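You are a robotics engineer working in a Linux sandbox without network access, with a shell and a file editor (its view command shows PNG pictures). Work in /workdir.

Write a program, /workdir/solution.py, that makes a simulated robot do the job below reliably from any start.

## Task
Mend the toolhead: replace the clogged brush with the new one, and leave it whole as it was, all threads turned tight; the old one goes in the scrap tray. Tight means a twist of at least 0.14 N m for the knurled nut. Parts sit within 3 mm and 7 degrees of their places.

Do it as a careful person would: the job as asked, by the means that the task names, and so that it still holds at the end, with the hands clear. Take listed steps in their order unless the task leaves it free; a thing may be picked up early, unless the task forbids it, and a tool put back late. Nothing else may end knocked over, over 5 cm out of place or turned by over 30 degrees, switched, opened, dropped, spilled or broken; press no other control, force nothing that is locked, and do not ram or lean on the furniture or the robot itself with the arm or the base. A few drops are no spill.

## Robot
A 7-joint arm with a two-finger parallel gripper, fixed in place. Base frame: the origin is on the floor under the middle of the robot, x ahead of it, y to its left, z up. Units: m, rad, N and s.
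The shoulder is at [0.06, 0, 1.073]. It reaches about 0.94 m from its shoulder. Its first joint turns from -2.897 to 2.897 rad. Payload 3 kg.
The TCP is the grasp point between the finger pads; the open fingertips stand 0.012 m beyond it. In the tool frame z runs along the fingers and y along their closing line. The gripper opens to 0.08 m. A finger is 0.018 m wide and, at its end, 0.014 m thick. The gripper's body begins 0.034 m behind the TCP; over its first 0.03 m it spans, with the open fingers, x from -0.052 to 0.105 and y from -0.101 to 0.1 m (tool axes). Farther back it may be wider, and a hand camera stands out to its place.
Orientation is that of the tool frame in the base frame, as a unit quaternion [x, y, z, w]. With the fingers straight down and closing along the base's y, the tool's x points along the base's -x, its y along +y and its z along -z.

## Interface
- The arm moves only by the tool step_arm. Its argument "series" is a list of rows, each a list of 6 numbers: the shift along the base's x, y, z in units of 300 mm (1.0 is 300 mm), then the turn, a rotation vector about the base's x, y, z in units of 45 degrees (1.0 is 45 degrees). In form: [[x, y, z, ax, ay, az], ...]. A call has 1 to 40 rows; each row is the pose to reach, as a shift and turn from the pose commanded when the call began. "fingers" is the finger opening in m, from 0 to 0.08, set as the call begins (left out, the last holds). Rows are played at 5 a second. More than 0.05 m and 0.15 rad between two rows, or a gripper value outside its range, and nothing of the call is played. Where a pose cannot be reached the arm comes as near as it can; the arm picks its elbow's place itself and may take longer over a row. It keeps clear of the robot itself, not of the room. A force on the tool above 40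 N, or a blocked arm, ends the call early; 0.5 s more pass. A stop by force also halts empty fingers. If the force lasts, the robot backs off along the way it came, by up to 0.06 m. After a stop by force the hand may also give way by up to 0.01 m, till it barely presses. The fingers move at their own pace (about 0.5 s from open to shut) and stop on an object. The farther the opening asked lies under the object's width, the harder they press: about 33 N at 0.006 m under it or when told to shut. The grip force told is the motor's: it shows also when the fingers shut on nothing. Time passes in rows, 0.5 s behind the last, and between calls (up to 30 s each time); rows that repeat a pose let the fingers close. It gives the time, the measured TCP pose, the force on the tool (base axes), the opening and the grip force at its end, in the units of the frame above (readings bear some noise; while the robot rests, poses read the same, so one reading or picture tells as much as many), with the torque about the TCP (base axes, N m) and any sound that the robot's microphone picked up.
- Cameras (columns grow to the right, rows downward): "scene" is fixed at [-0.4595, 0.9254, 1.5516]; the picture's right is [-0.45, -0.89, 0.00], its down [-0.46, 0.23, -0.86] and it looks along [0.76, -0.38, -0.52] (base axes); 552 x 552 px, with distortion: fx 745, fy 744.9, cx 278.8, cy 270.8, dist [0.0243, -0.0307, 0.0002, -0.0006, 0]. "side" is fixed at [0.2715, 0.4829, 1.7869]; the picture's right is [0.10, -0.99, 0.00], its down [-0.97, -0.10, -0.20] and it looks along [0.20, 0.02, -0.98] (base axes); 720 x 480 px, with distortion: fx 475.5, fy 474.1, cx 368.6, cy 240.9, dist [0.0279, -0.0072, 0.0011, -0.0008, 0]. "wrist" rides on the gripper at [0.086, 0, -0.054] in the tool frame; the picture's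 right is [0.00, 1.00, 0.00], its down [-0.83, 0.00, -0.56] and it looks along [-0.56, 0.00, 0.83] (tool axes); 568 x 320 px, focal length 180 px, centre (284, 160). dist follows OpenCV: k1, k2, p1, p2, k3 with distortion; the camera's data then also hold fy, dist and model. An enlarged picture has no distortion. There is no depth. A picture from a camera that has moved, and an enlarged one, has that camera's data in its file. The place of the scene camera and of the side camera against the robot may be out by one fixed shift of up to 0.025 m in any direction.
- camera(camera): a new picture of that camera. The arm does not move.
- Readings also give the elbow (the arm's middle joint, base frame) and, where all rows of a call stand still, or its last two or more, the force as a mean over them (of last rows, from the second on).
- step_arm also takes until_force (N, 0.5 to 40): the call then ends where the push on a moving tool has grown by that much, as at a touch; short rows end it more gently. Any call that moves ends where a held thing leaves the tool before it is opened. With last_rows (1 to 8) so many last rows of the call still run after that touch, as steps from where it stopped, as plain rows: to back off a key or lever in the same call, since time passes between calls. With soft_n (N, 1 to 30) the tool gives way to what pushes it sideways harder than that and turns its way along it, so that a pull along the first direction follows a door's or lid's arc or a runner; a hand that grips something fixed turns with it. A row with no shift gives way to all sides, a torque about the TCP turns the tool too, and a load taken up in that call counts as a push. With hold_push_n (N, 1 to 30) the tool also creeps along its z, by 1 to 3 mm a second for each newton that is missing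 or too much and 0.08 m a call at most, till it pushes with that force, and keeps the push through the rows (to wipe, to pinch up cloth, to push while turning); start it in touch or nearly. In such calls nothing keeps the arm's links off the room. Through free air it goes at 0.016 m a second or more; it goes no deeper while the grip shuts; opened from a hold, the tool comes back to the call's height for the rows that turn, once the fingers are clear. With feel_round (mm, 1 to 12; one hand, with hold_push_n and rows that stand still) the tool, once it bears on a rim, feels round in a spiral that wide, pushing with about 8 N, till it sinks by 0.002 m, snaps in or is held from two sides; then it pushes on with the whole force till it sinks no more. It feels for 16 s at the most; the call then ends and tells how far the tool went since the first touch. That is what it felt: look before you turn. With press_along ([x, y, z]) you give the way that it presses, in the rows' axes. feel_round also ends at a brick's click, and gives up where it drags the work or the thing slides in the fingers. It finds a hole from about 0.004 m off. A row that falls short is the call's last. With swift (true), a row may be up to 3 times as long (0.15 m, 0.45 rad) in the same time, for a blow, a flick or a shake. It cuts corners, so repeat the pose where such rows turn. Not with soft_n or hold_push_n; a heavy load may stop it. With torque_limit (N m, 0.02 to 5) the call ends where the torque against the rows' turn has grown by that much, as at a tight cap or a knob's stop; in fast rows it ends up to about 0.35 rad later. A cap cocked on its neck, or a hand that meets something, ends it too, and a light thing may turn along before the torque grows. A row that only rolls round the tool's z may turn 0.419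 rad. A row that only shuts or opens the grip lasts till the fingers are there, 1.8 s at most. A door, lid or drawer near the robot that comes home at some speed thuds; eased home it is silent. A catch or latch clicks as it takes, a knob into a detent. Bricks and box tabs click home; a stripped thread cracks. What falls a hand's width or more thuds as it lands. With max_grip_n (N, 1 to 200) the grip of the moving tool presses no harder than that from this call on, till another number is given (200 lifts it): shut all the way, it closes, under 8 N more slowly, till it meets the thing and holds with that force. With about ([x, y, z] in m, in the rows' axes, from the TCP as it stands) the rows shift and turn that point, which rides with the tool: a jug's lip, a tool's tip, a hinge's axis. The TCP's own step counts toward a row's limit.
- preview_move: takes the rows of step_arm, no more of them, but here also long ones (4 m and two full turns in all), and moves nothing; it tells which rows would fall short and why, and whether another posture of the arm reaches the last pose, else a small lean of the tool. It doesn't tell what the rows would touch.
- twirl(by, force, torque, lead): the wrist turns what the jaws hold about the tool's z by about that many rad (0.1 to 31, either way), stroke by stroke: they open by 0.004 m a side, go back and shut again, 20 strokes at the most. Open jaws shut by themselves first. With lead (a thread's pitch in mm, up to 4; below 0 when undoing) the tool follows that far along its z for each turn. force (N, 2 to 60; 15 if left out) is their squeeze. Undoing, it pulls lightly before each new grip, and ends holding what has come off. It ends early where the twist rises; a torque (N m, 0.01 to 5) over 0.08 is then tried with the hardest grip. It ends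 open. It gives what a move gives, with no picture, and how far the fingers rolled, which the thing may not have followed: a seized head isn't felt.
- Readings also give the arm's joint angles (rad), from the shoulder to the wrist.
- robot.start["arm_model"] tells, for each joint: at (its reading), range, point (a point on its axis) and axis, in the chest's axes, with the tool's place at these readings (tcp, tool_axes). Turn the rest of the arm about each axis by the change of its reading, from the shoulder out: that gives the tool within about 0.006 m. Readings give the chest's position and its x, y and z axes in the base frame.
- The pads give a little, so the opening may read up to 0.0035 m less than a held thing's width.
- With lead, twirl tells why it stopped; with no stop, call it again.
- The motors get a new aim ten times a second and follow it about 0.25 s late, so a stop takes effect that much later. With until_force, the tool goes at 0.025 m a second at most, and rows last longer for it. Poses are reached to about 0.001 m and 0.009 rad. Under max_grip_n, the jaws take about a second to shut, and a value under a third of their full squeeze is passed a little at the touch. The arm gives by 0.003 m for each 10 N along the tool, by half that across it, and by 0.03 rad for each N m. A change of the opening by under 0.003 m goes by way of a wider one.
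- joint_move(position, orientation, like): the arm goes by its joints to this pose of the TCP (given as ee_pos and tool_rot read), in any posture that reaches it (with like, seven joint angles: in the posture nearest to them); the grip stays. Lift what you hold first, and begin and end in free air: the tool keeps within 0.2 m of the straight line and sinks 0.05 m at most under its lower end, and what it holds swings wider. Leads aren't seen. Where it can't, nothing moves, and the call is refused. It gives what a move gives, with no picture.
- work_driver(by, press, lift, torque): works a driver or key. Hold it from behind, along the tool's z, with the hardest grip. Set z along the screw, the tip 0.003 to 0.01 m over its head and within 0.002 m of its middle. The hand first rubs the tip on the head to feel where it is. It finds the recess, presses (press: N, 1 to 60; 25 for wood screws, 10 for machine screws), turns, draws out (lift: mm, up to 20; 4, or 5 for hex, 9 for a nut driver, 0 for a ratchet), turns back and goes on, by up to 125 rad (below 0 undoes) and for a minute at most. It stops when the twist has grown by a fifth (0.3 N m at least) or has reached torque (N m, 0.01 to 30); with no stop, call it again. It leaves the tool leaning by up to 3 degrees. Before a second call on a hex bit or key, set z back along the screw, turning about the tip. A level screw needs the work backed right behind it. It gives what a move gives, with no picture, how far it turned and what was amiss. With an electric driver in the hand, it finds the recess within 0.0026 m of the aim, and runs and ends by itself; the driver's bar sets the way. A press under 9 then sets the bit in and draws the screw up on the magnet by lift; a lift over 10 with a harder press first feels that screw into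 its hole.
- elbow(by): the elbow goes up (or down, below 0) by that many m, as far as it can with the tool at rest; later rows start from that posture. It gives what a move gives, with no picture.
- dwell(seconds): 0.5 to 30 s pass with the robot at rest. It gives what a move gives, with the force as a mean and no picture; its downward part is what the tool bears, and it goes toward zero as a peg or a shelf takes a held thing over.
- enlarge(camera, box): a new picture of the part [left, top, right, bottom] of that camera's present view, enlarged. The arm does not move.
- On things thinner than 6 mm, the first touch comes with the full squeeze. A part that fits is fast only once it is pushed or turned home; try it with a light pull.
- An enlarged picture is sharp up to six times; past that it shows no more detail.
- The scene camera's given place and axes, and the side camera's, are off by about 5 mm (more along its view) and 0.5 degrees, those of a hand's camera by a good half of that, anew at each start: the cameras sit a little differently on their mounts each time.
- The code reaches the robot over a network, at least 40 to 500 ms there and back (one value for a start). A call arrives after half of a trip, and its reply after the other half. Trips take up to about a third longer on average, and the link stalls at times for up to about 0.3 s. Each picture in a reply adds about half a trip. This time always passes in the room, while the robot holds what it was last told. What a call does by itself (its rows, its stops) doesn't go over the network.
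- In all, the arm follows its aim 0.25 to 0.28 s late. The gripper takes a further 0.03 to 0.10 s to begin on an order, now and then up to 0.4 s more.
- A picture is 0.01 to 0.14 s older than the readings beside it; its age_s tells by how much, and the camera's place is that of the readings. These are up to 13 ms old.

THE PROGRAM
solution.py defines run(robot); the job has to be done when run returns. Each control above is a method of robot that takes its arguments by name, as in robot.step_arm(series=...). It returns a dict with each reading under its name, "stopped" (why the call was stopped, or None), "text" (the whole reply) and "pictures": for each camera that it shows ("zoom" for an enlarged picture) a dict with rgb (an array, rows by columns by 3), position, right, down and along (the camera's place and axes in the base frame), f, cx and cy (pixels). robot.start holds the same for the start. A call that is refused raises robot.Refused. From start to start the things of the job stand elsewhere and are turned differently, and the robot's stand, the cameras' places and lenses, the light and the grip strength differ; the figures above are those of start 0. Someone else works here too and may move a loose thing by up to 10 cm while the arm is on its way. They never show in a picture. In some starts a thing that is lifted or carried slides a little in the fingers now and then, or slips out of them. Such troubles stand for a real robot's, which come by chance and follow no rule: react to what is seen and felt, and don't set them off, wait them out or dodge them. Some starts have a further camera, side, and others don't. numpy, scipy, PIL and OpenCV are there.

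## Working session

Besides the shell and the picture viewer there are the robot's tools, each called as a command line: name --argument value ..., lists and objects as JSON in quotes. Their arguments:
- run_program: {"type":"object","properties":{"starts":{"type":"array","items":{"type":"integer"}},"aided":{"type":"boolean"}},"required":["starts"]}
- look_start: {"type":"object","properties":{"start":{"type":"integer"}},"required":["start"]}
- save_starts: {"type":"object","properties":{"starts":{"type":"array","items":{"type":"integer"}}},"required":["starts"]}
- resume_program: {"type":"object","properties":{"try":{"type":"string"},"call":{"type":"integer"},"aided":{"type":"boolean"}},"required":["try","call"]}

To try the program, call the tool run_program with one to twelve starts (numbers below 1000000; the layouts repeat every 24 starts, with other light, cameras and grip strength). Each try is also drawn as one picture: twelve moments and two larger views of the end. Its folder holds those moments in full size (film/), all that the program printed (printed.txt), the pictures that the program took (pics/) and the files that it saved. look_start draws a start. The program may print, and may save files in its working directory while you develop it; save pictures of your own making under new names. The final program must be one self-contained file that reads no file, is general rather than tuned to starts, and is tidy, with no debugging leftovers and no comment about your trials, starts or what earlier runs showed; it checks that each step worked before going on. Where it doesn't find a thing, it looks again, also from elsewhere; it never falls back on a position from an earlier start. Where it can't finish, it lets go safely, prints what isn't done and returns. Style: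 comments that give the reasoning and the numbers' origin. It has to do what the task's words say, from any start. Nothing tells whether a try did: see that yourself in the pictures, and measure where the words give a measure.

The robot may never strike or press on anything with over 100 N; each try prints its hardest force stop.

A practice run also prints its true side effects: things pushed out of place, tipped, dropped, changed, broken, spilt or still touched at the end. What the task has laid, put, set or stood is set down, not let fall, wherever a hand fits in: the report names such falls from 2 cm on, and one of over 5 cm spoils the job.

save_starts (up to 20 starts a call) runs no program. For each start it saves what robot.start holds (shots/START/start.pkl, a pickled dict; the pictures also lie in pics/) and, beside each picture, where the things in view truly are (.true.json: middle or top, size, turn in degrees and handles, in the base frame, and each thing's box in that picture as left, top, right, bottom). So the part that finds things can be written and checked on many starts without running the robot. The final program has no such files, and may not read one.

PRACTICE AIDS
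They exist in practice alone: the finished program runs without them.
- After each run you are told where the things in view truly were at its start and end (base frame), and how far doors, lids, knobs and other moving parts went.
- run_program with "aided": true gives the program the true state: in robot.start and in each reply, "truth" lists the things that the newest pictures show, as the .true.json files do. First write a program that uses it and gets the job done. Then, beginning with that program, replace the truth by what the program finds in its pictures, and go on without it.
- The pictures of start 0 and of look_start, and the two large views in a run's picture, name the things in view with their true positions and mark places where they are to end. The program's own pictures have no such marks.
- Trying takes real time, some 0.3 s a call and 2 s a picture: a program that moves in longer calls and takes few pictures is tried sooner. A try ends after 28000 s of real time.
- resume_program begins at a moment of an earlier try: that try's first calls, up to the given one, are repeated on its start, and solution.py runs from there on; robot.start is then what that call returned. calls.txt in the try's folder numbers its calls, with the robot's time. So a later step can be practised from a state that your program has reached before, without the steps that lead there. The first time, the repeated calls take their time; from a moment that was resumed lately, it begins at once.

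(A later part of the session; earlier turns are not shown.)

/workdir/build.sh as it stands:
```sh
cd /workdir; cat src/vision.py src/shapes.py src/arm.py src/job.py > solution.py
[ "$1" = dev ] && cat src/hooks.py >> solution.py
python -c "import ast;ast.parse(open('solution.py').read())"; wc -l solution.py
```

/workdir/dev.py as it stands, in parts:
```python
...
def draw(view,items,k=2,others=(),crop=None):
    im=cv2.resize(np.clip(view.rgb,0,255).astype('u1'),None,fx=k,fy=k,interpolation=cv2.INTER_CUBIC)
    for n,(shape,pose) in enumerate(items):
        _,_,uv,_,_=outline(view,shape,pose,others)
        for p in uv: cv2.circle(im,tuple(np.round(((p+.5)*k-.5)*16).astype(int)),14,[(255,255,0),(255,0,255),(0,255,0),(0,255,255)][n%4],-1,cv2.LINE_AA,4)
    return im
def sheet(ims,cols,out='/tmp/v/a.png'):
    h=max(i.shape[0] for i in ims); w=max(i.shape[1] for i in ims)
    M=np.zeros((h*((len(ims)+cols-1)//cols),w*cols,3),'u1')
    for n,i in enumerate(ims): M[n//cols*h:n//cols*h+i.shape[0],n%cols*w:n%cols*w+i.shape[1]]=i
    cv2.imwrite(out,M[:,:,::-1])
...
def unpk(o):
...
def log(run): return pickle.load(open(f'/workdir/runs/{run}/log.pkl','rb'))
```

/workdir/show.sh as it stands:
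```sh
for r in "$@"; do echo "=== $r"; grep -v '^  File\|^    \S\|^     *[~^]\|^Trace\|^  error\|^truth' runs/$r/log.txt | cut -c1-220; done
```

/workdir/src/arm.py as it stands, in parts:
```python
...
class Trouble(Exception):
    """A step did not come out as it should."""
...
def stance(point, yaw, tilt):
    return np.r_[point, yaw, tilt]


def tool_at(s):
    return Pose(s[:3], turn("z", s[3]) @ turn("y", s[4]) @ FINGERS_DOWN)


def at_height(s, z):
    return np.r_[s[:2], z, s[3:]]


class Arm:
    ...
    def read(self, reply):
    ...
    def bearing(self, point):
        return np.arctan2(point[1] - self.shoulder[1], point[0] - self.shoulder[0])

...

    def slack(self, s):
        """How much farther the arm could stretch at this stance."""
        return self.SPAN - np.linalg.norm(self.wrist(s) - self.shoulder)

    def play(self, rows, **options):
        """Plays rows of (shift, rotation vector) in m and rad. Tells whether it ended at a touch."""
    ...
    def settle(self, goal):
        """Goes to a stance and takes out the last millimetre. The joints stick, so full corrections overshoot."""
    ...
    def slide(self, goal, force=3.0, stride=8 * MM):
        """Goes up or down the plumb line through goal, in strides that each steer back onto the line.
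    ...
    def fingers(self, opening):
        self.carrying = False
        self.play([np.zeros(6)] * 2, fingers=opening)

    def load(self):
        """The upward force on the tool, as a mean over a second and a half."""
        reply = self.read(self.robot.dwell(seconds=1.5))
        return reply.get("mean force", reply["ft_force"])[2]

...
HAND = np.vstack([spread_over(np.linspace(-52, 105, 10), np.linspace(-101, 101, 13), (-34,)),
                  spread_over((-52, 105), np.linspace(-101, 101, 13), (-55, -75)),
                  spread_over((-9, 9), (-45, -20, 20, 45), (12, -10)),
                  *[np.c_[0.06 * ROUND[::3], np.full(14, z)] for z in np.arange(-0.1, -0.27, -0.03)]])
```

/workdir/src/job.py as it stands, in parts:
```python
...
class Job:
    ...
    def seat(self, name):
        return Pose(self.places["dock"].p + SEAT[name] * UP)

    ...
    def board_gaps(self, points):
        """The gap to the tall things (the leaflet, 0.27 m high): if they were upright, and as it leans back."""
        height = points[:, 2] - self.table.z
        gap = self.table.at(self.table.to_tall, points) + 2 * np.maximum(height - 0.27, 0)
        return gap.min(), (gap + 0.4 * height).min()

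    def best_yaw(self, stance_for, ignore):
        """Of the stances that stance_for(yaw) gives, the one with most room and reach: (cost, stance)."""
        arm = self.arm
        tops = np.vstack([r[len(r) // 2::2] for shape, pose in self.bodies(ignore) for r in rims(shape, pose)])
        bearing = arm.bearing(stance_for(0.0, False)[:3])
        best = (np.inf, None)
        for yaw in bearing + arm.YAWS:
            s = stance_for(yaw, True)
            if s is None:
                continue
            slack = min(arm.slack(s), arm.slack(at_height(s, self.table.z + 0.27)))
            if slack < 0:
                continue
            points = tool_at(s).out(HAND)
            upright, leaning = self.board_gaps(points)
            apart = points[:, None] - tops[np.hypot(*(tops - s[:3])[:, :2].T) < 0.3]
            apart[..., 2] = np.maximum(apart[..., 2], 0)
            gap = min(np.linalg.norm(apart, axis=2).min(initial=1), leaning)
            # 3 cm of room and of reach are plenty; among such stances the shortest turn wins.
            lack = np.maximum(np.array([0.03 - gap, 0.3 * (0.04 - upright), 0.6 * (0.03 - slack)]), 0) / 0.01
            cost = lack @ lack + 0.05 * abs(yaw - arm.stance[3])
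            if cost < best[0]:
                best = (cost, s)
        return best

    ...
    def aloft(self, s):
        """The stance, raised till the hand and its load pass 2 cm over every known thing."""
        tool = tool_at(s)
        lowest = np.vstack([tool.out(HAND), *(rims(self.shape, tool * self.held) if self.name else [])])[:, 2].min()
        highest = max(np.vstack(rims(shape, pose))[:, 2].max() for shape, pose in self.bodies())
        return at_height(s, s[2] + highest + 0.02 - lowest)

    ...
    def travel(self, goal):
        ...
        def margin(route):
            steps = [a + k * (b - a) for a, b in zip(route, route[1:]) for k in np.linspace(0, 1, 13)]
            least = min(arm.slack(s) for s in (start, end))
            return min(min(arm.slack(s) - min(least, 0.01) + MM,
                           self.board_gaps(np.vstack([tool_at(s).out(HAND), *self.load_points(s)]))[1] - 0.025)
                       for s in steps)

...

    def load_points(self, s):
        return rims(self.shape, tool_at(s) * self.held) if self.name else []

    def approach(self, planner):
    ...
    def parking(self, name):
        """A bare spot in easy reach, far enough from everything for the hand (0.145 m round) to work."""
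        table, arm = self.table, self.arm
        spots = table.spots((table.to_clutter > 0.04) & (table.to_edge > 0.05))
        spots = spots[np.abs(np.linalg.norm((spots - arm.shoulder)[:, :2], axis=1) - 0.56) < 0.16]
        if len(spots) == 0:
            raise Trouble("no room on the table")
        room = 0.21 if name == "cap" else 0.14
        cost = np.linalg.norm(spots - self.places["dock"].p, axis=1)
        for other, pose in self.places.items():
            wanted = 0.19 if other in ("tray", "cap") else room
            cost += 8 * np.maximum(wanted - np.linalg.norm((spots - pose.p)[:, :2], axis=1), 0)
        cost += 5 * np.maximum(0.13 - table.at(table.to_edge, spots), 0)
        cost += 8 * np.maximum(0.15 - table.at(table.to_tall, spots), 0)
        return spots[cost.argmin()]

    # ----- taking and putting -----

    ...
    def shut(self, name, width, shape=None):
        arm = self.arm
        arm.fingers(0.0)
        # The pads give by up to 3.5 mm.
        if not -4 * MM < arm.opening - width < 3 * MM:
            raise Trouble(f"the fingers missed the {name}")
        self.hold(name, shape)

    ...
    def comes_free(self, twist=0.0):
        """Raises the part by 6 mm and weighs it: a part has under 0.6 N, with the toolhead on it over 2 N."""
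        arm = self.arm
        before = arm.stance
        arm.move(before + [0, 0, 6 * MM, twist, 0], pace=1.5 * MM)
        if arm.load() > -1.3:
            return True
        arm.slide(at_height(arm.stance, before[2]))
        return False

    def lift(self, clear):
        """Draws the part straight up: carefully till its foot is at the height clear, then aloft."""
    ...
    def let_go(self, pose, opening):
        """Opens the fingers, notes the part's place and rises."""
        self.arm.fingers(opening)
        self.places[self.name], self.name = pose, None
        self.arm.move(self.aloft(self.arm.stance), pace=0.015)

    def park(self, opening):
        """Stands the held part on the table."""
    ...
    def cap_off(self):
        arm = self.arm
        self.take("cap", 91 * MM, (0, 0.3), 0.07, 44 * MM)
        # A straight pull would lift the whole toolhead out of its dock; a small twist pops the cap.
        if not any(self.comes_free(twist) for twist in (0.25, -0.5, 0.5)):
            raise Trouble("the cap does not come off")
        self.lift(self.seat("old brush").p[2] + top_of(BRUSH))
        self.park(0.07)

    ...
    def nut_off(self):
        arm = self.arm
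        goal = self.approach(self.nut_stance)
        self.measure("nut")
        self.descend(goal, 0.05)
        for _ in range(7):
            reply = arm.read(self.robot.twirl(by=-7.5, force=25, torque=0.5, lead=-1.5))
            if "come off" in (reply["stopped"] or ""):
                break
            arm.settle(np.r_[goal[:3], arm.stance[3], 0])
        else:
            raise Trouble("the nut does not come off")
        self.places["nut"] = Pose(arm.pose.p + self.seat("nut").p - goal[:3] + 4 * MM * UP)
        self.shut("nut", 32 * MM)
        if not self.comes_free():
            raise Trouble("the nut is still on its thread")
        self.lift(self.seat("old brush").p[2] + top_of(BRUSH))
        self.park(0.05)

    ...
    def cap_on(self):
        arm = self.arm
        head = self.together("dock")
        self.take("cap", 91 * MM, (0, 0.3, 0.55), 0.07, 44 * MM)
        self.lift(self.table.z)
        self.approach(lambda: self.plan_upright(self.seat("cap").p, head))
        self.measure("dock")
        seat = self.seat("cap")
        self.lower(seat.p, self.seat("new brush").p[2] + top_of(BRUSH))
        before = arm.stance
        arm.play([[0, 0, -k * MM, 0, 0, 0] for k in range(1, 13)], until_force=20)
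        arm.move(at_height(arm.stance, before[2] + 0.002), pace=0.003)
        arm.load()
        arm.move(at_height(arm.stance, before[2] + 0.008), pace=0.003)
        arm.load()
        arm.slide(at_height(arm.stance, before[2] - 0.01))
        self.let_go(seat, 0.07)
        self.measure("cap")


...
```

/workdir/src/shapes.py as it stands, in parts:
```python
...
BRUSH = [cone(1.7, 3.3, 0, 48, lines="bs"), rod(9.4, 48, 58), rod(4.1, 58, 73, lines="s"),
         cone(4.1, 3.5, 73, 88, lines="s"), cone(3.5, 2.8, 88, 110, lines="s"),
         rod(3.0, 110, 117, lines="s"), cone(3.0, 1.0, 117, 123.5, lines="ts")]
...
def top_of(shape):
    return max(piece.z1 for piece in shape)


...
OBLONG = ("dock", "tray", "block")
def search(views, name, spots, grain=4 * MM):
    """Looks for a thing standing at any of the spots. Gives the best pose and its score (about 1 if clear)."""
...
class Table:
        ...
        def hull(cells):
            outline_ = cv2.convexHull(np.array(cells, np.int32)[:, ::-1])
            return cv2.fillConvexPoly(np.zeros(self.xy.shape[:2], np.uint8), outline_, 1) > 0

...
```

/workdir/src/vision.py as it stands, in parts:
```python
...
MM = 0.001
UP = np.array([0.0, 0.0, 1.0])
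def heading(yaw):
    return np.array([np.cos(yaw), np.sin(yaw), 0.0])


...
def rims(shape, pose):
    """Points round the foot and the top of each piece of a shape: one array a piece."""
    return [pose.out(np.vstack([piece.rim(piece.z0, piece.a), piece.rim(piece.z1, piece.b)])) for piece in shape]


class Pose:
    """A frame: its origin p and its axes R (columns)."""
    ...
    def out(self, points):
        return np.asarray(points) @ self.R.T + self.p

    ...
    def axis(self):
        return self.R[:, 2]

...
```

View /workdir/runs/022_start0/film.png

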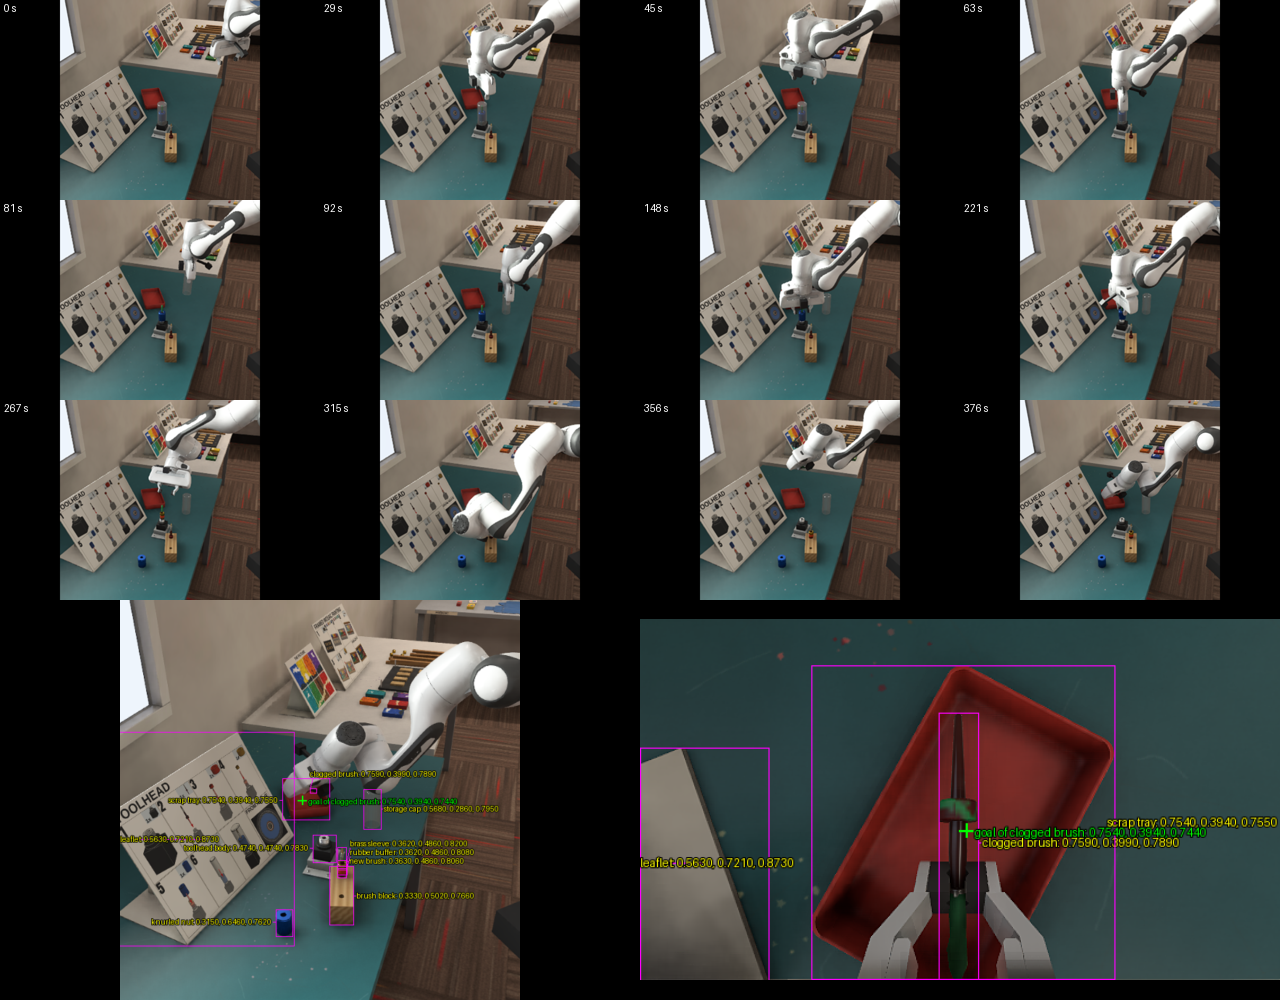

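```bash
cd /workdir && python - <<'EOF'
p='src/arm.py'; s=open(p).read()
s=s.replace('''    def slack(self, s):''','''    def hull(self, s):
        """Points on the hand, the wrist and the forearm's end, which rises toward the elbow."""
        wrist = self.wrist(s)
        forearm = wrist - 0.08 * heading(self.bearing(wrist)) + 0.04 * UP
        return np.vstack([tool_at(s).out(HAND), wrist + WRIST, forearm + WRIST])

    def slack(self, s):''')
s+='''# The lower half of the wrist, a ball of 0.08 m.
WRIST = 0.08 * np.array([np.cos(dip) * heading(a) - np.sin(dip) * UP
                         for dip in (0, 0.5, 0.9, 1.3) for a in np.arange(0, 6.2, 0.45)])
'''
open(p,'w').write(s)
p='src/job.py'; s=open(p).read()
s=s.replace("            points = tool_at(s).out(HAND)\n","            points = arm.hull(s)\n").replace("[:, :2].T) < 0.3]","[:, :2].T) < 0.4]")
s=s.replace("""        tool = tool_at(s)
        lowest = np.vstack([tool.out(HAND), *(rims(self.shape, tool * self.held) if self.name else [])])[:, 2].min()
""","""        lowest = self.swept(s)[:, 2].min()
""")
s=s.replace("""            return min(min(arm.slack(s) - min(least, 0.01) + MM,
                           self.board_gaps(np.vstack([tool_at(s).out(HAND), *self.load_points(s)]))[1] - 0.025)
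                       for s in steps)""","""            return min(min(arm.slack(s) - min(least, 0.01) + MM, self.board_gaps(self.swept(s))[1] - 0.025) for s in steps)""")
s=s.replace('''    def load_points(self, s):
        return rims(self.shape, tool_at(s) * self.held) if self.name else []
''','''    def swept(self, s):
        """Points on the hand and on its load."""
        return np.vstack([self.arm.hull(s), *(rims(self.shape, tool_at(s) * self.held) if self.name else [])])
''')
s=s.replace("""            cost += 8 * np.maximum(wanted - np.linalg.norm((spots - pose.p)[:, :2], axis=1), 0)
""","""            cost += 8 * np.maximum(wanted - np.linalg.norm((spots - pose.p)[:, :2], axis=1), 0)
            if name == "cap" and other in OBLONG:
                # A leaning hand has its wrist low, 0.2 m toward the robot.
                wrist = pose.p - 0.2 * heading(arm.bearing(pose.p))
                cost += 4 * np.maximum(0.14 - np.linalg.norm((spots - wrist)[:, :2], axis=1), 0)
""")
a=s.index("        for _ in range(7):\n            reply = arm.read(self.robot.twirl(by=-7.5"); b=s.index("        self.lift(self.seat(\"old brush\").p[2] + top_of(BRUSH))\n        self.park(0.05)")
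s=s[:a]+'''        for _ in range(9):
            reply = arm.read(self.robot.twirl(by=-7.5, force=25, torque=0.5, lead=-1.5))
            if "come off" in (reply["stopped"] or ""):
                self.places["nut"] = Pose(arm.pose.p + self.seat("nut").p - goal[:3] + 4 * MM * UP)
                self.shut("nut", 32 * MM)
                if self.comes_free():
                    break
                arm.slide(np.r_[goal[:3], arm.stance[3], 0])
                arm.fingers(0.048)
                self.places["nut"], self.name = self.seat("nut"), None
            arm.settle(np.r_[goal[:3], arm.stance[3], 0])
        else:
            raise Trouble("the nut does not come off")
'''+s[b:]
a=s.index("        before = arm.stance\n        arm.play([[0, 0, -k * MM"); b=s.index("        self.let_go(seat, 0.07)")
s=s[:a]+'''        for depth in (14, 20):
            if not arm.play([[0, 0, -k * MM, 0, 0, 0] for k in range(2, depth + 1, 2)], until_force=32):
                arm.play([[0, 0, k * MM, 0, 0, 0] for k in range(2, depth + 1, 2)])
            if not self.comes_free():
                break
            arm.slide(at_height(arm.stance, arm.pose.p[2] - 0.015))
        else:
            raise Trouble("the cap does not hold")
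'''+s[b:]
open(p,'w').write(s)
EOF
bash build.sh dev
```

```text
1355 solution.py
```

run_program --starts '[0,3,4,5,6,7,8,9,10,11,26,25]' --aided true

```text
start 0: the program ran to its end; ended at 672 s after 367 calls; force stops 0; side effects: none; picture: runs/023_start0/film.png
truly, at the start (base frame, m): new brush middle [0.364, 0.485, 0.806], turned -29.0 degrees; knurled nut middle [0.474, 0.474, 0.834], turned -45.0 degrees; storage cap middle [0.474, 0.474, 0.849], turned -45.0 degrees; clogged brush middle [0.474, 0.474, 0.832], turned -45.0 degrees; scrap tray top [0.754, 0.394, 0.744], turned -15.0 degrees; toolhead body middle [0.474, 0.474, 0.783], turned -45.0 degrees
truly, at the end (base frame, m): new brush middle [0.472, 0.473, 0.832], turned -162.0 degrees; brass sleeve middle [0.473, 0.473, 0.846], turned -12.0 degrees; knurled nut middle [0.474, 0.474, 0.834], turned -172.0 degrees; storage cap middle [0.474, 0.474, 0.849], turned -84.0 degrees; clogged brush middle [0.752, 0.391, 0.752], turned 111.0 degrees; scrap tray top [0.756, 0.392, 0.744], turned -15.0 degrees; toolhead body middle [0.474, 0.474, 0.783], turned -45.0 degrees; brush block middle [0.334, 0.503, 0.766], turned -29.0 degrees; leaflet middle [0.563, 0.721, 0.873], turned -54.0 degrees; scrap tray middle [0.756, 0.392, 0.755], turned -15.0 degrees
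END

start 3: the program ran to its end; ended at 735 s after 348 calls; force stops 0; side effects: none; picture: runs/023_start3/film.png
truly, at the start (base frame, m): new brush middle [0.47, 0.591, 0.806], turned -57.0 degrees; knurled nut middle [0.474, 0.474, 0.834], turned -45.0 degrees; storage cap middle [0.474, 0.474, 0.849], turned -45.0 degrees; clogged brush middle [0.474, 0.474, 0.832], turned -45.0 degrees; scrap tray top [0.544, 0.29, 0.744], turned -23.0 degrees; toolhead body middle [0.474, 0.474, 0.783], turned -45.0 degrees; brush block middle [0.451, 0.62, 0.766], turned -57.0 degrees; scrap tray middle [0.544, 0.29, 0.755], turned -23.0 degrees
truly, at the end (base frame, m): new brush middle [0.473, 0.474, 0.832], turned -54.0 degrees; brass sleeve middle [0.474, 0.474, 0.846], turned -95.0 degrees; knurled nut middle [0.474, 0.474, 0.834], turned 7.0 degrees; storage cap middle [0.474, 0.474, 0.849], turned -34.0 degrees; clogged brush middle [0.541, 0.294, 0.752], turned -163.0 degrees; scrap tray top [0.544, 0.29, 0.744], turned -23.0 degrees; toolhead body middle [0.474, 0.474, 0.783], turned -45.0 degrees; brush block middle [0.451, 0.62, 0.766], turned -57.0 degrees; scrap tray middle [0.544, 0.29, 0.755], turned -23.0 degrees; leaflet middle [0.787, 0.619, 0.873], turned -35.0 degrees
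END

start 4: the program ran to its end; ended at 501 s after 259 calls; force stops 0; side effects: none; picture: runs/023_start4/film.png
truly, at the start (base frame, m): new brush middle [0.453, 0.61, 0.806], turned -50.0 degrees; knurled nut middle [0.58, 0.58, 0.834], turned -45.0 degrees; storage cap middle [0.58, 0.58, 0.849], turned -45.0 degrees; clogged brush middle [0.58, 0.58, 0.832], turned -45.0 degrees; scrap tray top [0.776, 0.434, 0.744], turned -17.0 degrees
truly, at the end (base frame, m): new brush middle [0.58, 0.581, 0.832], turned 12.0 degrees; knurled nut middle [0.654, 0.501, 0.762], turned 179.0 degrees; storage cap middle [0.712, 0.238, 0.794], turned -64.0 degrees; clogged brush middle [0.772, 0.436, 0.752], turned 88.0 degrees; scrap tray top [0.777, 0.434, 0.744], turned -17.0 degrees; toolhead body middle [0.58, 0.58, 0.783], turned -45.0 degrees; scrap tray middle [0.777, 0.434, 0.755], turned -17.0 degrees; brush block middle [0.431, 0.637, 0.766], turned -50.0 degrees; leaflet middle [0.664, 0.831, 0.873], turned -45.0 degrees
EXC Trouble('the fingers missed the nut')

start 5: the program ran to its end; ended at 775 s after 347 calls; force stops 0; side effects: none; picture: runs/023_start5/film.png
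truly, at the start (base frame, m): new brush middle [0.434, 0.784, 0.806], turned -40.0 degrees; knurled nut middle [0.509, 0.58, 0.834], turned -45.0 degrees; storage cap middle [0.509, 0.58, 0.849], turned -45.0 degrees; clogged brush middle [0.509, 0.58, 0.832], turned -45.0 degrees; scrap tray top [0.703, 0.353, 0.744], turned -22.0 degrees; toolhead body middle [0.509, 0.58, 0.783], turned -45.0 degrees; brush block middle [0.408, 0.807, 0.766], turned -40.0 degrees
truly, at the end (base frame, m): new brush middle [0.508, 0.579, 0.832], turned -43.0 degrees; brass sleeve middle [0.509, 0.579, 0.846], turned -59.0 degrees; knurled nut middle [0.509, 0.58, 0.834], turned -74.0 degrees; storage cap middle [0.509, 0.58, 0.849], turned -85.0 degrees; clogged brush middle [0.7, 0.35, 0.752], turned 107.0 degrees; scrap tray top [0.704, 0.354, 0.744], turned -22.0 degrees; toolhead body middle [0.509, 0.58, 0.783], turned -45.0 degrees; leaflet middle [0.726, 0.662, 0.873], turned -46.0 degrees; brush block middle [0.408, 0.807, 0.766], turned -40.0 degrees; scrap tray middle [0.704, 0.354, 0.755], turned -22.0 degrees
END

start 6: the program ran to its end; ended at 800 s after 337 calls; force stops 0; side effects: none; picture: runs/023_start6/film.png
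truly, at the start (base frame, m): new brush middle [0.396, 0.672, 0.806], turned -34.0 degrees; knurled nut middle [0.544, 0.615, 0.834], turned -45.0 degrees; storage cap middle [0.544, 0.615, 0.849], turned -45.0 degrees; clogged brush middle [0.544, 0.615, 0.832], turned -45.0 degrees; scrap tray top [0.62, 0.39, 0.744], turned -57.0 degrees; brush block middle [0.366, 0.691, 0.766], turned -34.0 degrees
truly, at the end (base frame, m): new brush middle [0.544, 0.616, 0.832], turned -15.0 degrees; brass sleeve middle [0.544, 0.616, 0.846], turned -25.0 degrees; knurled nut middle [0.545, 0.615, 0.834], turned -89.0 degrees; storage cap middle [0.545, 0.615, 0.849], turned -104.0 degrees; clogged brush middle [0.619, 0.393, 0.752], turned 69.0 degrees; scrap tray top [0.62, 0.39, 0.744], turned -57.0 degrees; toolhead body middle [0.545, 0.615, 0.783], turned -45.0 degrees; brush block middle [0.367, 0.691, 0.766], turned -34.0 degrees; leaflet middle [0.765, 0.768, 0.873], turned -61.0 degrees; scrap tray middle [0.62, 0.39, 0.755], turned -57.0 degrees
END

start 7: the program ran to its end; ended at 728 s after 360 calls; force stops 0; side effects: pen guard is still touched; picture: runs/023_start7/film.png
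truly, at the start (base frame, m): new brush middle [0.579, 0.628, 0.806], turned -23.0 degrees; knurled nut middle [0.58, 0.509, 0.834], turned -45.0 degrees; storage cap middle [0.58, 0.509, 0.849], turned -45.0 degrees; clogged brush middle [0.58, 0.509, 0.832], turned -45.0 degrees; scrap tray top [0.743, 0.33, 0.744], turned -34.0 degrees; toolhead body middle [0.58, 0.509, 0.783], turned -45.0 degrees
truly, at the end (base frame, m): new brush middle [0.579, 0.511, 0.832], turned -28.0 degrees; brass sleeve middle [0.578, 0.511, 0.846], turned 175.0 degrees; knurled nut middle [0.58, 0.51, 0.834], turned -64.0 degrees; storage cap middle [0.588, 0.505, 0.895], turned -36.0 degrees; clogged brush middle [0.739, 0.332, 0.752], turned -154.0 degrees; scrap tray top [0.744, 0.33, 0.744], turned -34.0 degrees; toolhead body middle [0.58, 0.51, 0.783], turned -45.0 degrees; brush block middle [0.547, 0.643, 0.766], turned -23.0 degrees; leaflet middle [0.757, 0.709, 0.873], turned -45.0 degrees; scrap tray middle [0.744, 0.33, 0.755], turned -34.0 degrees
END

start 8: the program ran to its end; ended at 614 s after 333 calls; force stops 0; side effects: none; picture: runs/023_start8/film.png
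truly, at the start (base frame, m): new brush middle [0.447, 0.751, 0.806], turned -40.0 degrees; knurled nut middle [0.474, 0.474, 0.834], turned -45.0 degrees; storage cap middle [0.474, 0.474, 0.849], turned -45.0 degrees; clogged brush middle [0.474, 0.474, 0.832], turned -45.0 degrees; scrap tray top [0.634, 0.337, 0.744], turned -64.0 degrees
truly, at the end (base frame, m): new brush middle [0.474, 0.472, 0.832], turned -37.0 degrees; brass sleeve middle [0.474, 0.473, 0.846], turned -58.0 degrees; knurled nut middle [0.474, 0.474, 0.834], turned -73.0 degrees; storage cap middle [0.474, 0.474, 0.849], turned -25.0 degrees; clogged brush middle [0.629, 0.335, 0.752], turned -131.0 degrees; scrap tray top [0.634, 0.337, 0.744], turned -64.0 degrees; toolhead body middle [0.474, 0.474, 0.783], turned -45.0 degrees; scrap tray middle [0.634, 0.337, 0.755], turned -64.0 degrees; leaflet middle [0.762, 0.624, 0.873], turned -49.0 degrees; brush block middle [0.42, 0.773, 0.766], turned -40.0 degrees
END

start 9: the program ran to its end; ended at 794 s after 327 calls; force stops 0; side effects: none; picture: runs/023_start9/film.png
truly, at the start (base frame, m): new brush middle [0.365, 0.582, 0.806], turned -49.0 degrees; knurled nut middle [0.509, 0.438, 0.834], turned -45.0 degrees; storage cap middle [0.509, 0.438, 0.849], turned -45.0 degrees; clogged brush middle [0.509, 0.438, 0.832], turned -45.0 degrees; scrap tray top [0.738, 0.173, 0.744], turned -10.0 degrees; toolhead body middle [0.509, 0.438, 0.783], turned -45.0 degrees; brush block middle [0.342, 0.609, 0.766], turned -49.0 degrees
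truly, at the end (base frame, m): new brush middle [0.509, 0.439, 0.832], turned -106.0 degrees; brass sleeve middle [0.51, 0.438, 0.846], turned -102.0 degrees; knurled nut middle [0.509, 0.438, 0.834], turned -18.0 degrees; storage cap middle [0.509, 0.438, 0.849], turned -25.0 degrees; clogged brush middle [0.735, 0.174, 0.752], turned 68.0 degrees; scrap tray top [0.738, 0.173, 0.744], turned -10.0 degrees; toolhead body middle [0.509, 0.438, 0.783], turned -45.0 degrees; leaflet middle [0.768, 0.51, 0.873], turned -45.0 degrees; brush block middle [0.342, 0.609, 0.766], turned -49.0 degrees; scrap tray middle [0.738, 0.173, 0.755], turned -10.0 degrees
END

start 10: the program ran to its end; ended at 722 s after 332 calls; force stops 0; side effects: none; picture: runs/023_start10/film.png
truly, at the start (base frame, m): new brush middle [0.326, 0.521, 0.806], turned -84.0 degrees; knurled nut middle [0.438, 0.438, 0.834], turned -45.0 degrees; storage cap middle [0.438, 0.438, 0.849], turned -45.0 degrees; clogged brush middle [0.438, 0.438, 0.832], turned -45.0 degrees; scrap tray top [0.672, 0.322, 0.744], turned -70.0 degrees
truly, at the end (base frame, m): new brush middle [0.439, 0.438, 0.832], turned -88.0 degrees; brass sleeve middle [0.438, 0.438, 0.846], turned -44.0 degrees; knurled nut middle [0.438, 0.438, 0.834], turned -14.0 degrees; storage cap middle [0.438, 0.438, 0.849], turned -46.0 degrees; clogged brush middle [0.672, 0.325, 0.752], turned 43.0 degrees; scrap tray top [0.673, 0.323, 0.744], turned -70.0 degrees; toolhead body middle [0.438, 0.438, 0.783], turned -45.0 degrees; brush block middle [0.322, 0.555, 0.766], turned -84.0 degrees; scrap tray middle [0.673, 0.323, 0.755], turned -70.0 degrees; leaflet middle [0.58, 0.745,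 0.873], turned -40.0 degrees
END

start 11: the program ran to its end; ended at 629 s after 326 calls; force stops 0; side effects: none; picture: runs/023_start11/film.png
truly, at the start (base frame, m): new brush middle [0.449, 0.602, 0.806], turned -64.0 degrees; knurled nut middle [0.544, 0.544, 0.834], turned -45.0 degrees; storage cap middle [0.544, 0.544, 0.849], turned -45.0 degrees; clogged brush middle [0.544, 0.544, 0.832], turned -45.0 degrees; scrap tray top [0.793, 0.338, 0.744], turned -32.0 degrees; toolhead body middle [0.544, 0.544, 0.783], turned -45.0 degrees
truly, at the end (base frame, m): new brush middle [0.545, 0.544, 0.832], turned -64.0 degrees; brass sleeve middle [0.545, 0.545, 0.846], turned 129.0 degrees; knurled nut middle [0.545, 0.544, 0.834], turned -14.0 degrees; storage cap middle [0.545, 0.544, 0.849], turned -25.0 degrees; clogged brush middle [0.79, 0.337, 0.752], turned -149.0 degrees; scrap tray top [0.793, 0.338, 0.744], turned -32.0 degrees; toolhead body middle [0.545, 0.544, 0.783], turned -45.0 degrees; brush block middle [0.434, 0.634, 0.766], turned -64.0 degrees; leaflet middle [0.749, 0.789, 0.873], turned -32.0 degrees; scrap tray middle [0.793, 0.338, 0.755], turned -32.0 degrees
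END

start 26: the program ran to its end; ended at 398 s after 96 calls; force stops 0; side effects: none; picture: runs/023_start26/film.png
truly, at the start (base frame, m): new brush middle [0.406, 0.696, 0.806], turned -13.0 degrees; knurled nut middle [0.438, 0.509, 0.834], turned -45.0 degrees; storage cap middle [0.438, 0.509, 0.849], turned -45.0 degrees; clogged brush middle [0.438, 0.509, 0.832], turned -45.0 degrees; scrap tray top [0.559, 0.382, 0.744], turned -18.0 degrees; toolhead body middle [0.438, 0.509, 0.783], turned -45.0 degrees; scrap tray middle [0.559, 0.382, 0.755], turned -18.0 degrees; brush block middle [0.372, 0.704, 0.766], turned -13.0 degrees
truly, at the end (base frame, m): new brush middle [0.406, 0.696, 0.806], turned -13.0 degrees; brass sleeve middle [0.438, 0.51, 0.846], turned -61.0 degrees; knurled nut middle [0.438, 0.509, 0.839], turned 164.0 degrees; storage cap middle [0.16, 0.684, 0.794], turned -27.0 degrees; clogged brush middle [0.437, 0.51, 0.832], turned -57.0 degrees; scrap tray top [0.559, 0.382, 0.744], turned -18.0 degrees; toolhead body middle [0.438, 0.509, 0.783], turned -46.0 degrees; scrap tray middle [0.559, 0.382, 0.755], turned -18.0 degrees; brush block middle [0.372, 0.704, 0.766], turned -13.0 degrees; leaflet middle [0.708, 0.722, 0.873], turned -27.0 degrees
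EXC Trouble('the nut does not come off')

start 25: the program ran to its end; ended at 515 s after 111 calls; force stops 0; side effects: none; picture: runs/023_start25/film.png
truly, at the start (base frame, m): new brush middle [0.297, 0.768, 0.806], turned -56.0 degrees; knurled nut middle [0.474, 0.615, 0.834], turned -45.0 degrees; storage cap middle [0.474, 0.615, 0.849], turned -45.0 degrees; clogged brush middle [0.474, 0.615, 0.832], turned -45.0 degrees; scrap tray top [0.695, 0.425, 0.744], turned -37.0 degrees
truly, at the end (base frame, m): new brush middle [0.297, 0.768, 0.806], turned -56.0 degrees; brass sleeve middle [0.475, 0.615, 0.846], turned -36.0 degrees; knurled nut middle [0.474, 0.616, 0.839], turned 66.0 degrees; storage cap middle [0.734, 0.242, 0.794], turned -42.0 degrees; clogged brush middle [0.475, 0.615, 0.832], turned -36.0 degrees; scrap tray top [0.695, 0.425, 0.744], turned -37.0 degrees; toolhead body middle [0.474, 0.616, 0.783], turned -45.0 degrees; brush block middle [0.278, 0.798, 0.766], turned -56.0 degrees; leaflet middle [0.61, 0.884, 0.873], turned -38.0 degrees; scrap tray middle [0.695, 0.425, 0.755], turned -37.0 degrees
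EXC Trouble('the nut does not come off')
```

```bash
cd /workdir; for s in 25 26; do bash show.sh 023_start$s | sed -n '/nut_off/,$p' | cut -c1-200; done; bash show.sh 023_start4 | sed -n '/nut_on/,$p'; bash show.sh 023_start7 | sed -n '/cap_on/,$p'; grep -h 'glance\|left the' runs/023*/log.txt | cut -c1-150
```

```text
== nut_off call 60 t 115 real 196
  #63 at [0.4747 0.6155 0.8634] yaw 102 (rel 46) tilt 0 slack 0.061
  #64 measure nut sup 0.75 d=[-0.4 -0.6 -0. ] err [ 0.3 -0.   0.7] tilt 0
   #72 twirl p=[0.4747, 0.6138, 0.8681] w=0.0318/24.1 F=[0.5, 0.0, -0.9] it has come off its thread and is still held {'fingers rolled': -2.793, 'strokes': 2}
  #73 hold nut w 0.0315 F 30.8 [-0.0002  0.      0.0468]
   #75 dwell p=[0.4743, 0.6138, 0.8736] w=0.0315/30.8 F=[-0.62, 0.17, -2.69]  
   #77 step_arm p=[0.4746, 0.6139, 0.8639] w=0.0315/30.6 F=[0.2, 0.5, -0.7] stopped in row 1: TOUCH 
   #81 twirl p=[0.4739, 0.6153, 0.8661] w=0.0486/0.0 F=[0.04, -0.05, -0.12]  {'fingers rolled': -7.505, 'strokes': 4}
   #85 twirl p=[0.4738, 0.6148, 0.8672] w=0.0487/0.0 F=[-0.06, -0.08, -0.3]  {'fingers rolled': -7.505, 'strokes': 4}
   #89 twirl p=[0.4737, 0.6145, 0.8656] w=0.0487/0.1 F=[0.04, 0.04, -0.18]  {'fingers rolled': -7.505, 'strokes': 4}
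   #92 twirl p=[0.4728, 0.6159, 0.8673] w=0.0487/0.1 F=[0.0, -0.12, -0.25]  {'fingers rolled': -7.505, 'strokes': 5}
   #95 twirl p=[0.4729, 0.6155, 0.8673] w=0.0494/0.0 F=[0.11, 0.2, -0.12]  {'fingers rolled': -7.505, 'strokes': 5}
   #100 twirl p=[0.4735, 0.6172, 0.8662] w=0.0484/0.1 F=[-0.28, -0.22, -0.36] the twist at the wrist rose to the torque asked for {'fingers rolled': -5.69, 'strokes': 6}
   #104 twirl p=[0.4741, 0.615, 0.8639] w=0.0491/0.0 F=[-0.24, -0.09, 0.04] the twist at the wrist rose to the torque asked for {'fingers rolled': -3.7, 'strokes': 4}
   #107 twirl p=[0.4737, 0.6149, 0.864] w=0.0482/0.0 F=[-0.24, -0.08, -0.06] the twist at the wrist rose to the torque asked for {'fingers rolled': -2.635, 'strokes': 4}
<run_path>.Trouble: the nut does not come off
FAILED at call 108
   #109 dwell p=[0.4747, 0.615, 0.8632] w=0.0482/0.0 F=[0.03, 0.05, 0.1]  
real 995.9964346885681
== nut_off call 58 t 99 real 170
  #60 at [0.4378 0.5097 0.8626] yaw 99 (rel 46) tilt 0 slack 0.169
  #61 measure nut sup 0.78 d=[ 0.5 -0.5  0. ] err [ 0.3  0.3 -0.1] tilt 0
   #70 twirl p=[0.4385, 0.5087, 0.8662] w=0.0484/0.0 F=[0.07, -0.09, -0.01]  {'fingers rolled': -7.505, 'strokes': 4}
   #72 twirl p=[0.4386, 0.5095, 0.8666] w=0.0486/0.0 F=[-0.1, 0.05, -0.6]  {'fingers rolled': -7.505, 'strokes': 4}
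   #74 twirl p=[0.438, 0.5089, 0.8654] w=0.0487/0.0 F=[0.01, -0.27, 0.02]  {'fingers rolled': -7.505, 'strokes': 4}
   #77 twirl p=[0.4382, 0.5095, 0.8639] w=0.0486/0.1 F=[-0.02, 0.02, -0.13] the twist at the wrist rose to the torque asked for {'fingers rolled': -2.67, 'strokes': 4}
   #81 twirl p=[0.4388, 0.5084, 0.8638] w=0.0494/0.0 F=[-0.11, -0.12, 0.11] the twist at the wrist rose to the torque asked for {'fingers rolled': -2.81, 'strokes': 4}
   #84 twirl p=[0.4381, 0.5089, 0.864] w=0.0478/0.2 F=[-0.01, -0.08, 0.19] the twist at the wrist rose to the torque asked for {'fingers rolled': -2.321, 'strokes': 3}
   #88 twirl p=[0.4374, 0.5084, 0.864] w=0.0482/0.1 F=[0.03, 0.21, 0.0] the twist at the wrist rose to the torque asked for {'fingers rolled': -3.84, 'strokes': 3}
   #90 twirl p=[0.4393, 0.5089, 0.8639] w=0.0482/0.0 F=[0.14, 0.29, -0.06] the twist at the wrist rose to the torque asked for {'fingers rolled': -1.466, 'strokes': 3}
   #92 twirl p=[0.4384, 0.5086, 0.8637] w=0.0481/0.1 F=[0.0, 0.2, 0.03] the twist at the wrist rose to the torque asked for {'fingers rolled': -1.902, 'strokes': 3}
<run_path>.Trouble: the nut does not come off
FAILED at call 93
   #94 dwell p=[0.438, 0.5095, 0.863] w=0.0481/0.1 F=[0.05, 0.15, 0.0]  
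real 842.1976943016052
== nut_on call 240 t 476 real 985
  #242 at [0.5834 0.4393 0.7864] yaw 185 (rel 145) tilt 0 slack 0.114
  #243 measure nut sup 0.78 d=[ 0.2  0.3 -0. ] err [0.6 0.6 0.2] tilt 0
<run_path>.Trouble: the fingers missed the nut
FAILED at call 256
   #257 dwell p=[0.5836, 0.4399, 0.7857] w=0.0000/25.8 F=[-0.1, 0.03, -0.07]  
real 1013.008495092392
== cap_on call 302 t 658 real 1216
  #305 at [0.3349 0.6456 0.8315] yaw 72 (rel 5) tilt 0 slack 0.100
  #306 measure cap sup 0.55 d=[-0.2 -0.8 -0. ] err [-0.3 -0.2  0.9] tilt 0
  #318 hold cap w 0.0421 F 34.0 [-0.0002  0.      0.0918]
  #322 at [0.5794 0.5085 0.8862] yaw 69 (rel 25) tilt -0 slack 0.076
  #323 measure dock sup 0.88 d=[ 0.3  0.1 -0. ] err [-0.1  0.   0.5] tilt 0
  #324 held cap sup 0.67 dfoot=[-0.3  0.6  6.5] swing -0.042 side -0.006 err [0.8 1.2 0.8] tilt 0
   #351 step_arm p=[0.5796, 0.5042, 0.8954] w=0.0418/33.5 F=[-1.2, -0.9, 0.9] stopped in row 1: TOUCH 
   #352 step_arm p=[0.5791, 0.5034, 0.8943] w=0.0418/33.9 F=[-1.7, -1.6, -1.8] stopped in row 1: TOUCH {'heard': 'snap'}
  #352 lowered cap rest 1.7 xy [ 0.2 -1.7]
   #356 dwell p=[0.5788, 0.5035, 0.9006] w=0.0418/33.5 F=[1.24, -0.64, -3.13]  
   #359 step_arm p=[0.5794, 0.5045, 0.937] w=0.0700/0.0 F=[-0.3, -0.1, -0.5]  {'heard': 'pop'}
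  #360 measure cap sup 0.21 d=[ 5.8 -3.1 -0. ] err [ -2.3   1.  -46. ] tilt 8
real 1346.330863237381
  #22 glance moved=True {}
```

```bash
cd /workdir && python - <<'EOF'
import re,glob
for f in sorted(glob.glob('runs/023*/log.txt')):
    t=open(f).read(); out=[]
    for l in t.splitlines():
        if ' twirl ' in l:
            r=float(re.search(r"rolled': (-?[\d.]+)",l).group(1)); z=re.search(r'p=\[.*?, .*?, (.*?)\]',l).group(1)
            out.append('%.1f%s'%(r,'O' if 'come off' in l else 'T' if 'rose' in l else '' if l.split(']')[2].strip().startswith('{') else '?'))
    print(f[5:17],' '.join(out), re.findall(r'hold cap w \S+ F (\S+)',t)[0], re.findall(r"'knurled nut': (\(.*?\))",t))
EOF
grep -l 'moved=True' runs/023*/log.txt; grep -h 'held' runs/023*/log.txt | awk '{print}' | python -c "
import sys,re,numpy as np
for l in sys.stdin:
    m=re.search(r'dfoot=\[(.*?)\] swing (\S+) side (\S+) err \[(.*?)\] tilt (\d+)',l)
    if not m: continue
    d=np.array(m.group(1).split(),float); e=np.array(m.group(4).split(),float); sup=float(re.search(r'sup (\S+)',l).group(1))
    if np.abs(e).max()>2.8 or sup<.5 or abs(float(m.group(2)))>.04 or np.abs(d).max()>4: print(l.strip())
"; grep -h 'measure ' runs/023*/log.txt | python -c "
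import sys,re,numpy as np
for l in sys.stdin:
    m=re.search(r'err \[(.*?)\]',l)
    if not m: continue
    e=np.array(m.group(1).split(),float); sup=float(re.search(r'sup (\S+)',l).group(1))
    if np.abs(e[:2]).max()>2.2 or sup<.5: print(l.strip())
"
```

```text
023_start0/l -7.5 -7.5 -7.0O 7.5 7.5 6.7T 33.1 ['([0.474, 0.474, 0.834], 0)']
023_start10/ -7.5 -7.5 -7.5O 7.5 7.5 7.3T 39.3 ['([0.438, 0.438, 0.834], 0)']
023_start11/ -7.5 -7.5 -7.5O 7.5 7.5 6.7T 44.3 ['([0.545, 0.544, 0.834], 0)']
023_start25/ -2.8O -7.5 -7.5 -7.5 -7.5 -7.5 -5.7T -3.7T -2.6T 30.9 ['([0.474, 0.616, 0.839], 0)']
023_start26/ -7.5 -7.5 -7.5 -2.7T -2.8T -2.3T -3.8T -1.5T -1.9T 25.2 ['([0.438, 0.509, 0.839], 0)']
023_start3/l -7.5 -7.5 -7.5O 7.5 7.5 6.7T 30.1 ['([0.474, 0.474, 0.834], 0)']
023_start4/l -7.5 -7.5 -6.6O -3.1O 33.0 ['([0.654, 0.501, 0.762], 0)']
023_start5/l -7.5 -7.5 -7.5 -5.6O 7.5 7.5 6.8T 35.7 ['([0.509, 0.58, 0.834], 0)']
023_start6/l -7.5 -7.5 -7.5 -2.3O 7.5 7.5 6.8T 34.9 ['([0.545, 0.615, 0.834], 0)']
023_start7/l -7.5 -4.9O -7.5 -5.1O 7.5 7.5 6.9T 33.4 ['([0.58, 0.51, 0.834], 0)']
023_start8/l -7.5 -7.5 -7.0O 7.5 7.5 6.7T 44.0 ['([0.474, 0.474, 0.834], 0)']
023_start9/l -7.5 -7.5 -7.5O 7.5 7.5 6.8T 44.7 ['([0.509, 0.438, 0.834], 0)']
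runs/023_start4/log.txt
#334 held cap sup 0.63 dfoot=[ 1.1 -0.3 -2.4] swing -0.049 side 0.004 err [0.2 2.1 1.2] tilt 0
#45 held cap sup 0.62 dfoot=[-0.1 -0.4 -1.2] swing -0.048 side 0.011 err [-2.1 -2.3  0.4] tilt 1
#50 held cap sup 0.63 dfoot=[-0.4 -0.2  0.1] swing 0.003 side 0.015 err [-1.8 -3.1  0.2] tilt 3
#124 held rings sup 0.82 dfoot=[1.1 0.1 0. ] swing 0.015 side -0.001 err [ 0.3 -0.6  4.9] tilt 1
#128 held rings sup 0.80 dfoot=[-0.  0.  0.] swing -0.001 side -0.001 err [ 0.2 -0.5  5.5] tilt 2
#294 held cap sup 0.67 dfoot=[ 0.5 -0.4 -2.1] swing -0.046 side 0.003 err [1.6 0.4 0.9] tilt 0
#45 held cap sup 0.56 dfoot=[ 0.9  0.2 -0.6] swing -0.052 side -0.006 err [-2.7 -0.6  0.5] tilt 1
#50 held cap sup 0.71 dfoot=[ 0.2  0.1 -0.7] swing 0.048 side -0.005 err [0.6 1.1 0.8] tilt 3
#215 held new brush sup 0.65 dfoot=[ 0.3 -0.4 10.3] swing -0.046 side 0.003 err [-1.1 -0.5 -2.7] tilt 3
#223 held new brush sup 0.90 dfoot=[-5.4 -0.   4.7] swing 0.003 side 0.003 err [-0.4 -1.1 -7.6] tilt 0
#228 held new brush sup 0.87 dfoot=[-2.7  0.1  1.9] swing 0.004 side 0.003 err [ -0.8  -0.8 -10.9] tilt 0
#305 held cap sup 0.75 dfoot=[-0.3 -0.5 -2. ] swing -0.042 side 0.011 err [0.5 1.3 1.8] tilt 0
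#225 held new brush sup 0.79 dfoot=[-4.1  0.2 -1.3] swing 0.075 side -0.006 err [-1.1 -0.8 -2.9] tilt 0
#230 held new brush sup 0.74 dfoot=[-0.2 -0.1  1.4] swing -0.021 side -0.006 err [-0.8 -0.2 -3.5] tilt 4
#324 held cap sup 0.67 dfoot=[-0.3  0.6  6.5] swing -0.042 side -0.006 err [0.8 1.2 0.8] tilt 0
#208 held new brush sup 0.65 dfoot=[-3.7  0.1 -1.2] swing 0.072 side -0.002 err [-0.2 -0.4 -2. ] tilt 0
#213 held new brush sup 0.67 dfoot=[ 1.1 -0.   5.4] swing -0.046 side -0.002 err [ 1.7 -0.1 -4.7] tilt 4
#60 measure cap sup 0.45 d=[ 0.8  0.5 -0. ] err [1.4 0.2 1.4] tilt 0
#56 measure cap sup 0.48 d=[ 0.4 -0.  -0. ] err [0.1 1.5 0.9] tilt 0
#166 measure old brush sup 0.70 d=[-0.9 -1.4 -0. ] err [-0.4 -2.4 -0.1] tilt 0
#360 measure cap sup 0.21 d=[ 5.8 -3.1 -0. ] err [ -2.3   1.  -46. ] tilt 8
```

```bash
cd /workdir && python - <<'EOF'
from dev import *
import glob
ims=[]
for f in sorted(glob.glob('runs/023*')):
    for kind,name,d,T in log(f[5:]):
        if kind=='held' and name=='cap':
            v,shape,held,(P,sup)=unpk(d)
            sw=lambda h: np.arctan2(h.axis[0],-h.axis[2])
            if abs(sw(P)-sw(held))>.04 and len(ims)<6:
                im=draw(v,[(shape,v.tool*P)],k=2.5)[:,330:1090]; cv2.putText(im,f[9:]+' %d'%v.no,(5,20),0,.7,(255,255,255),2); ims.append(im)
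sheet(ims,3)
EOF
```

```text
(no output)
```

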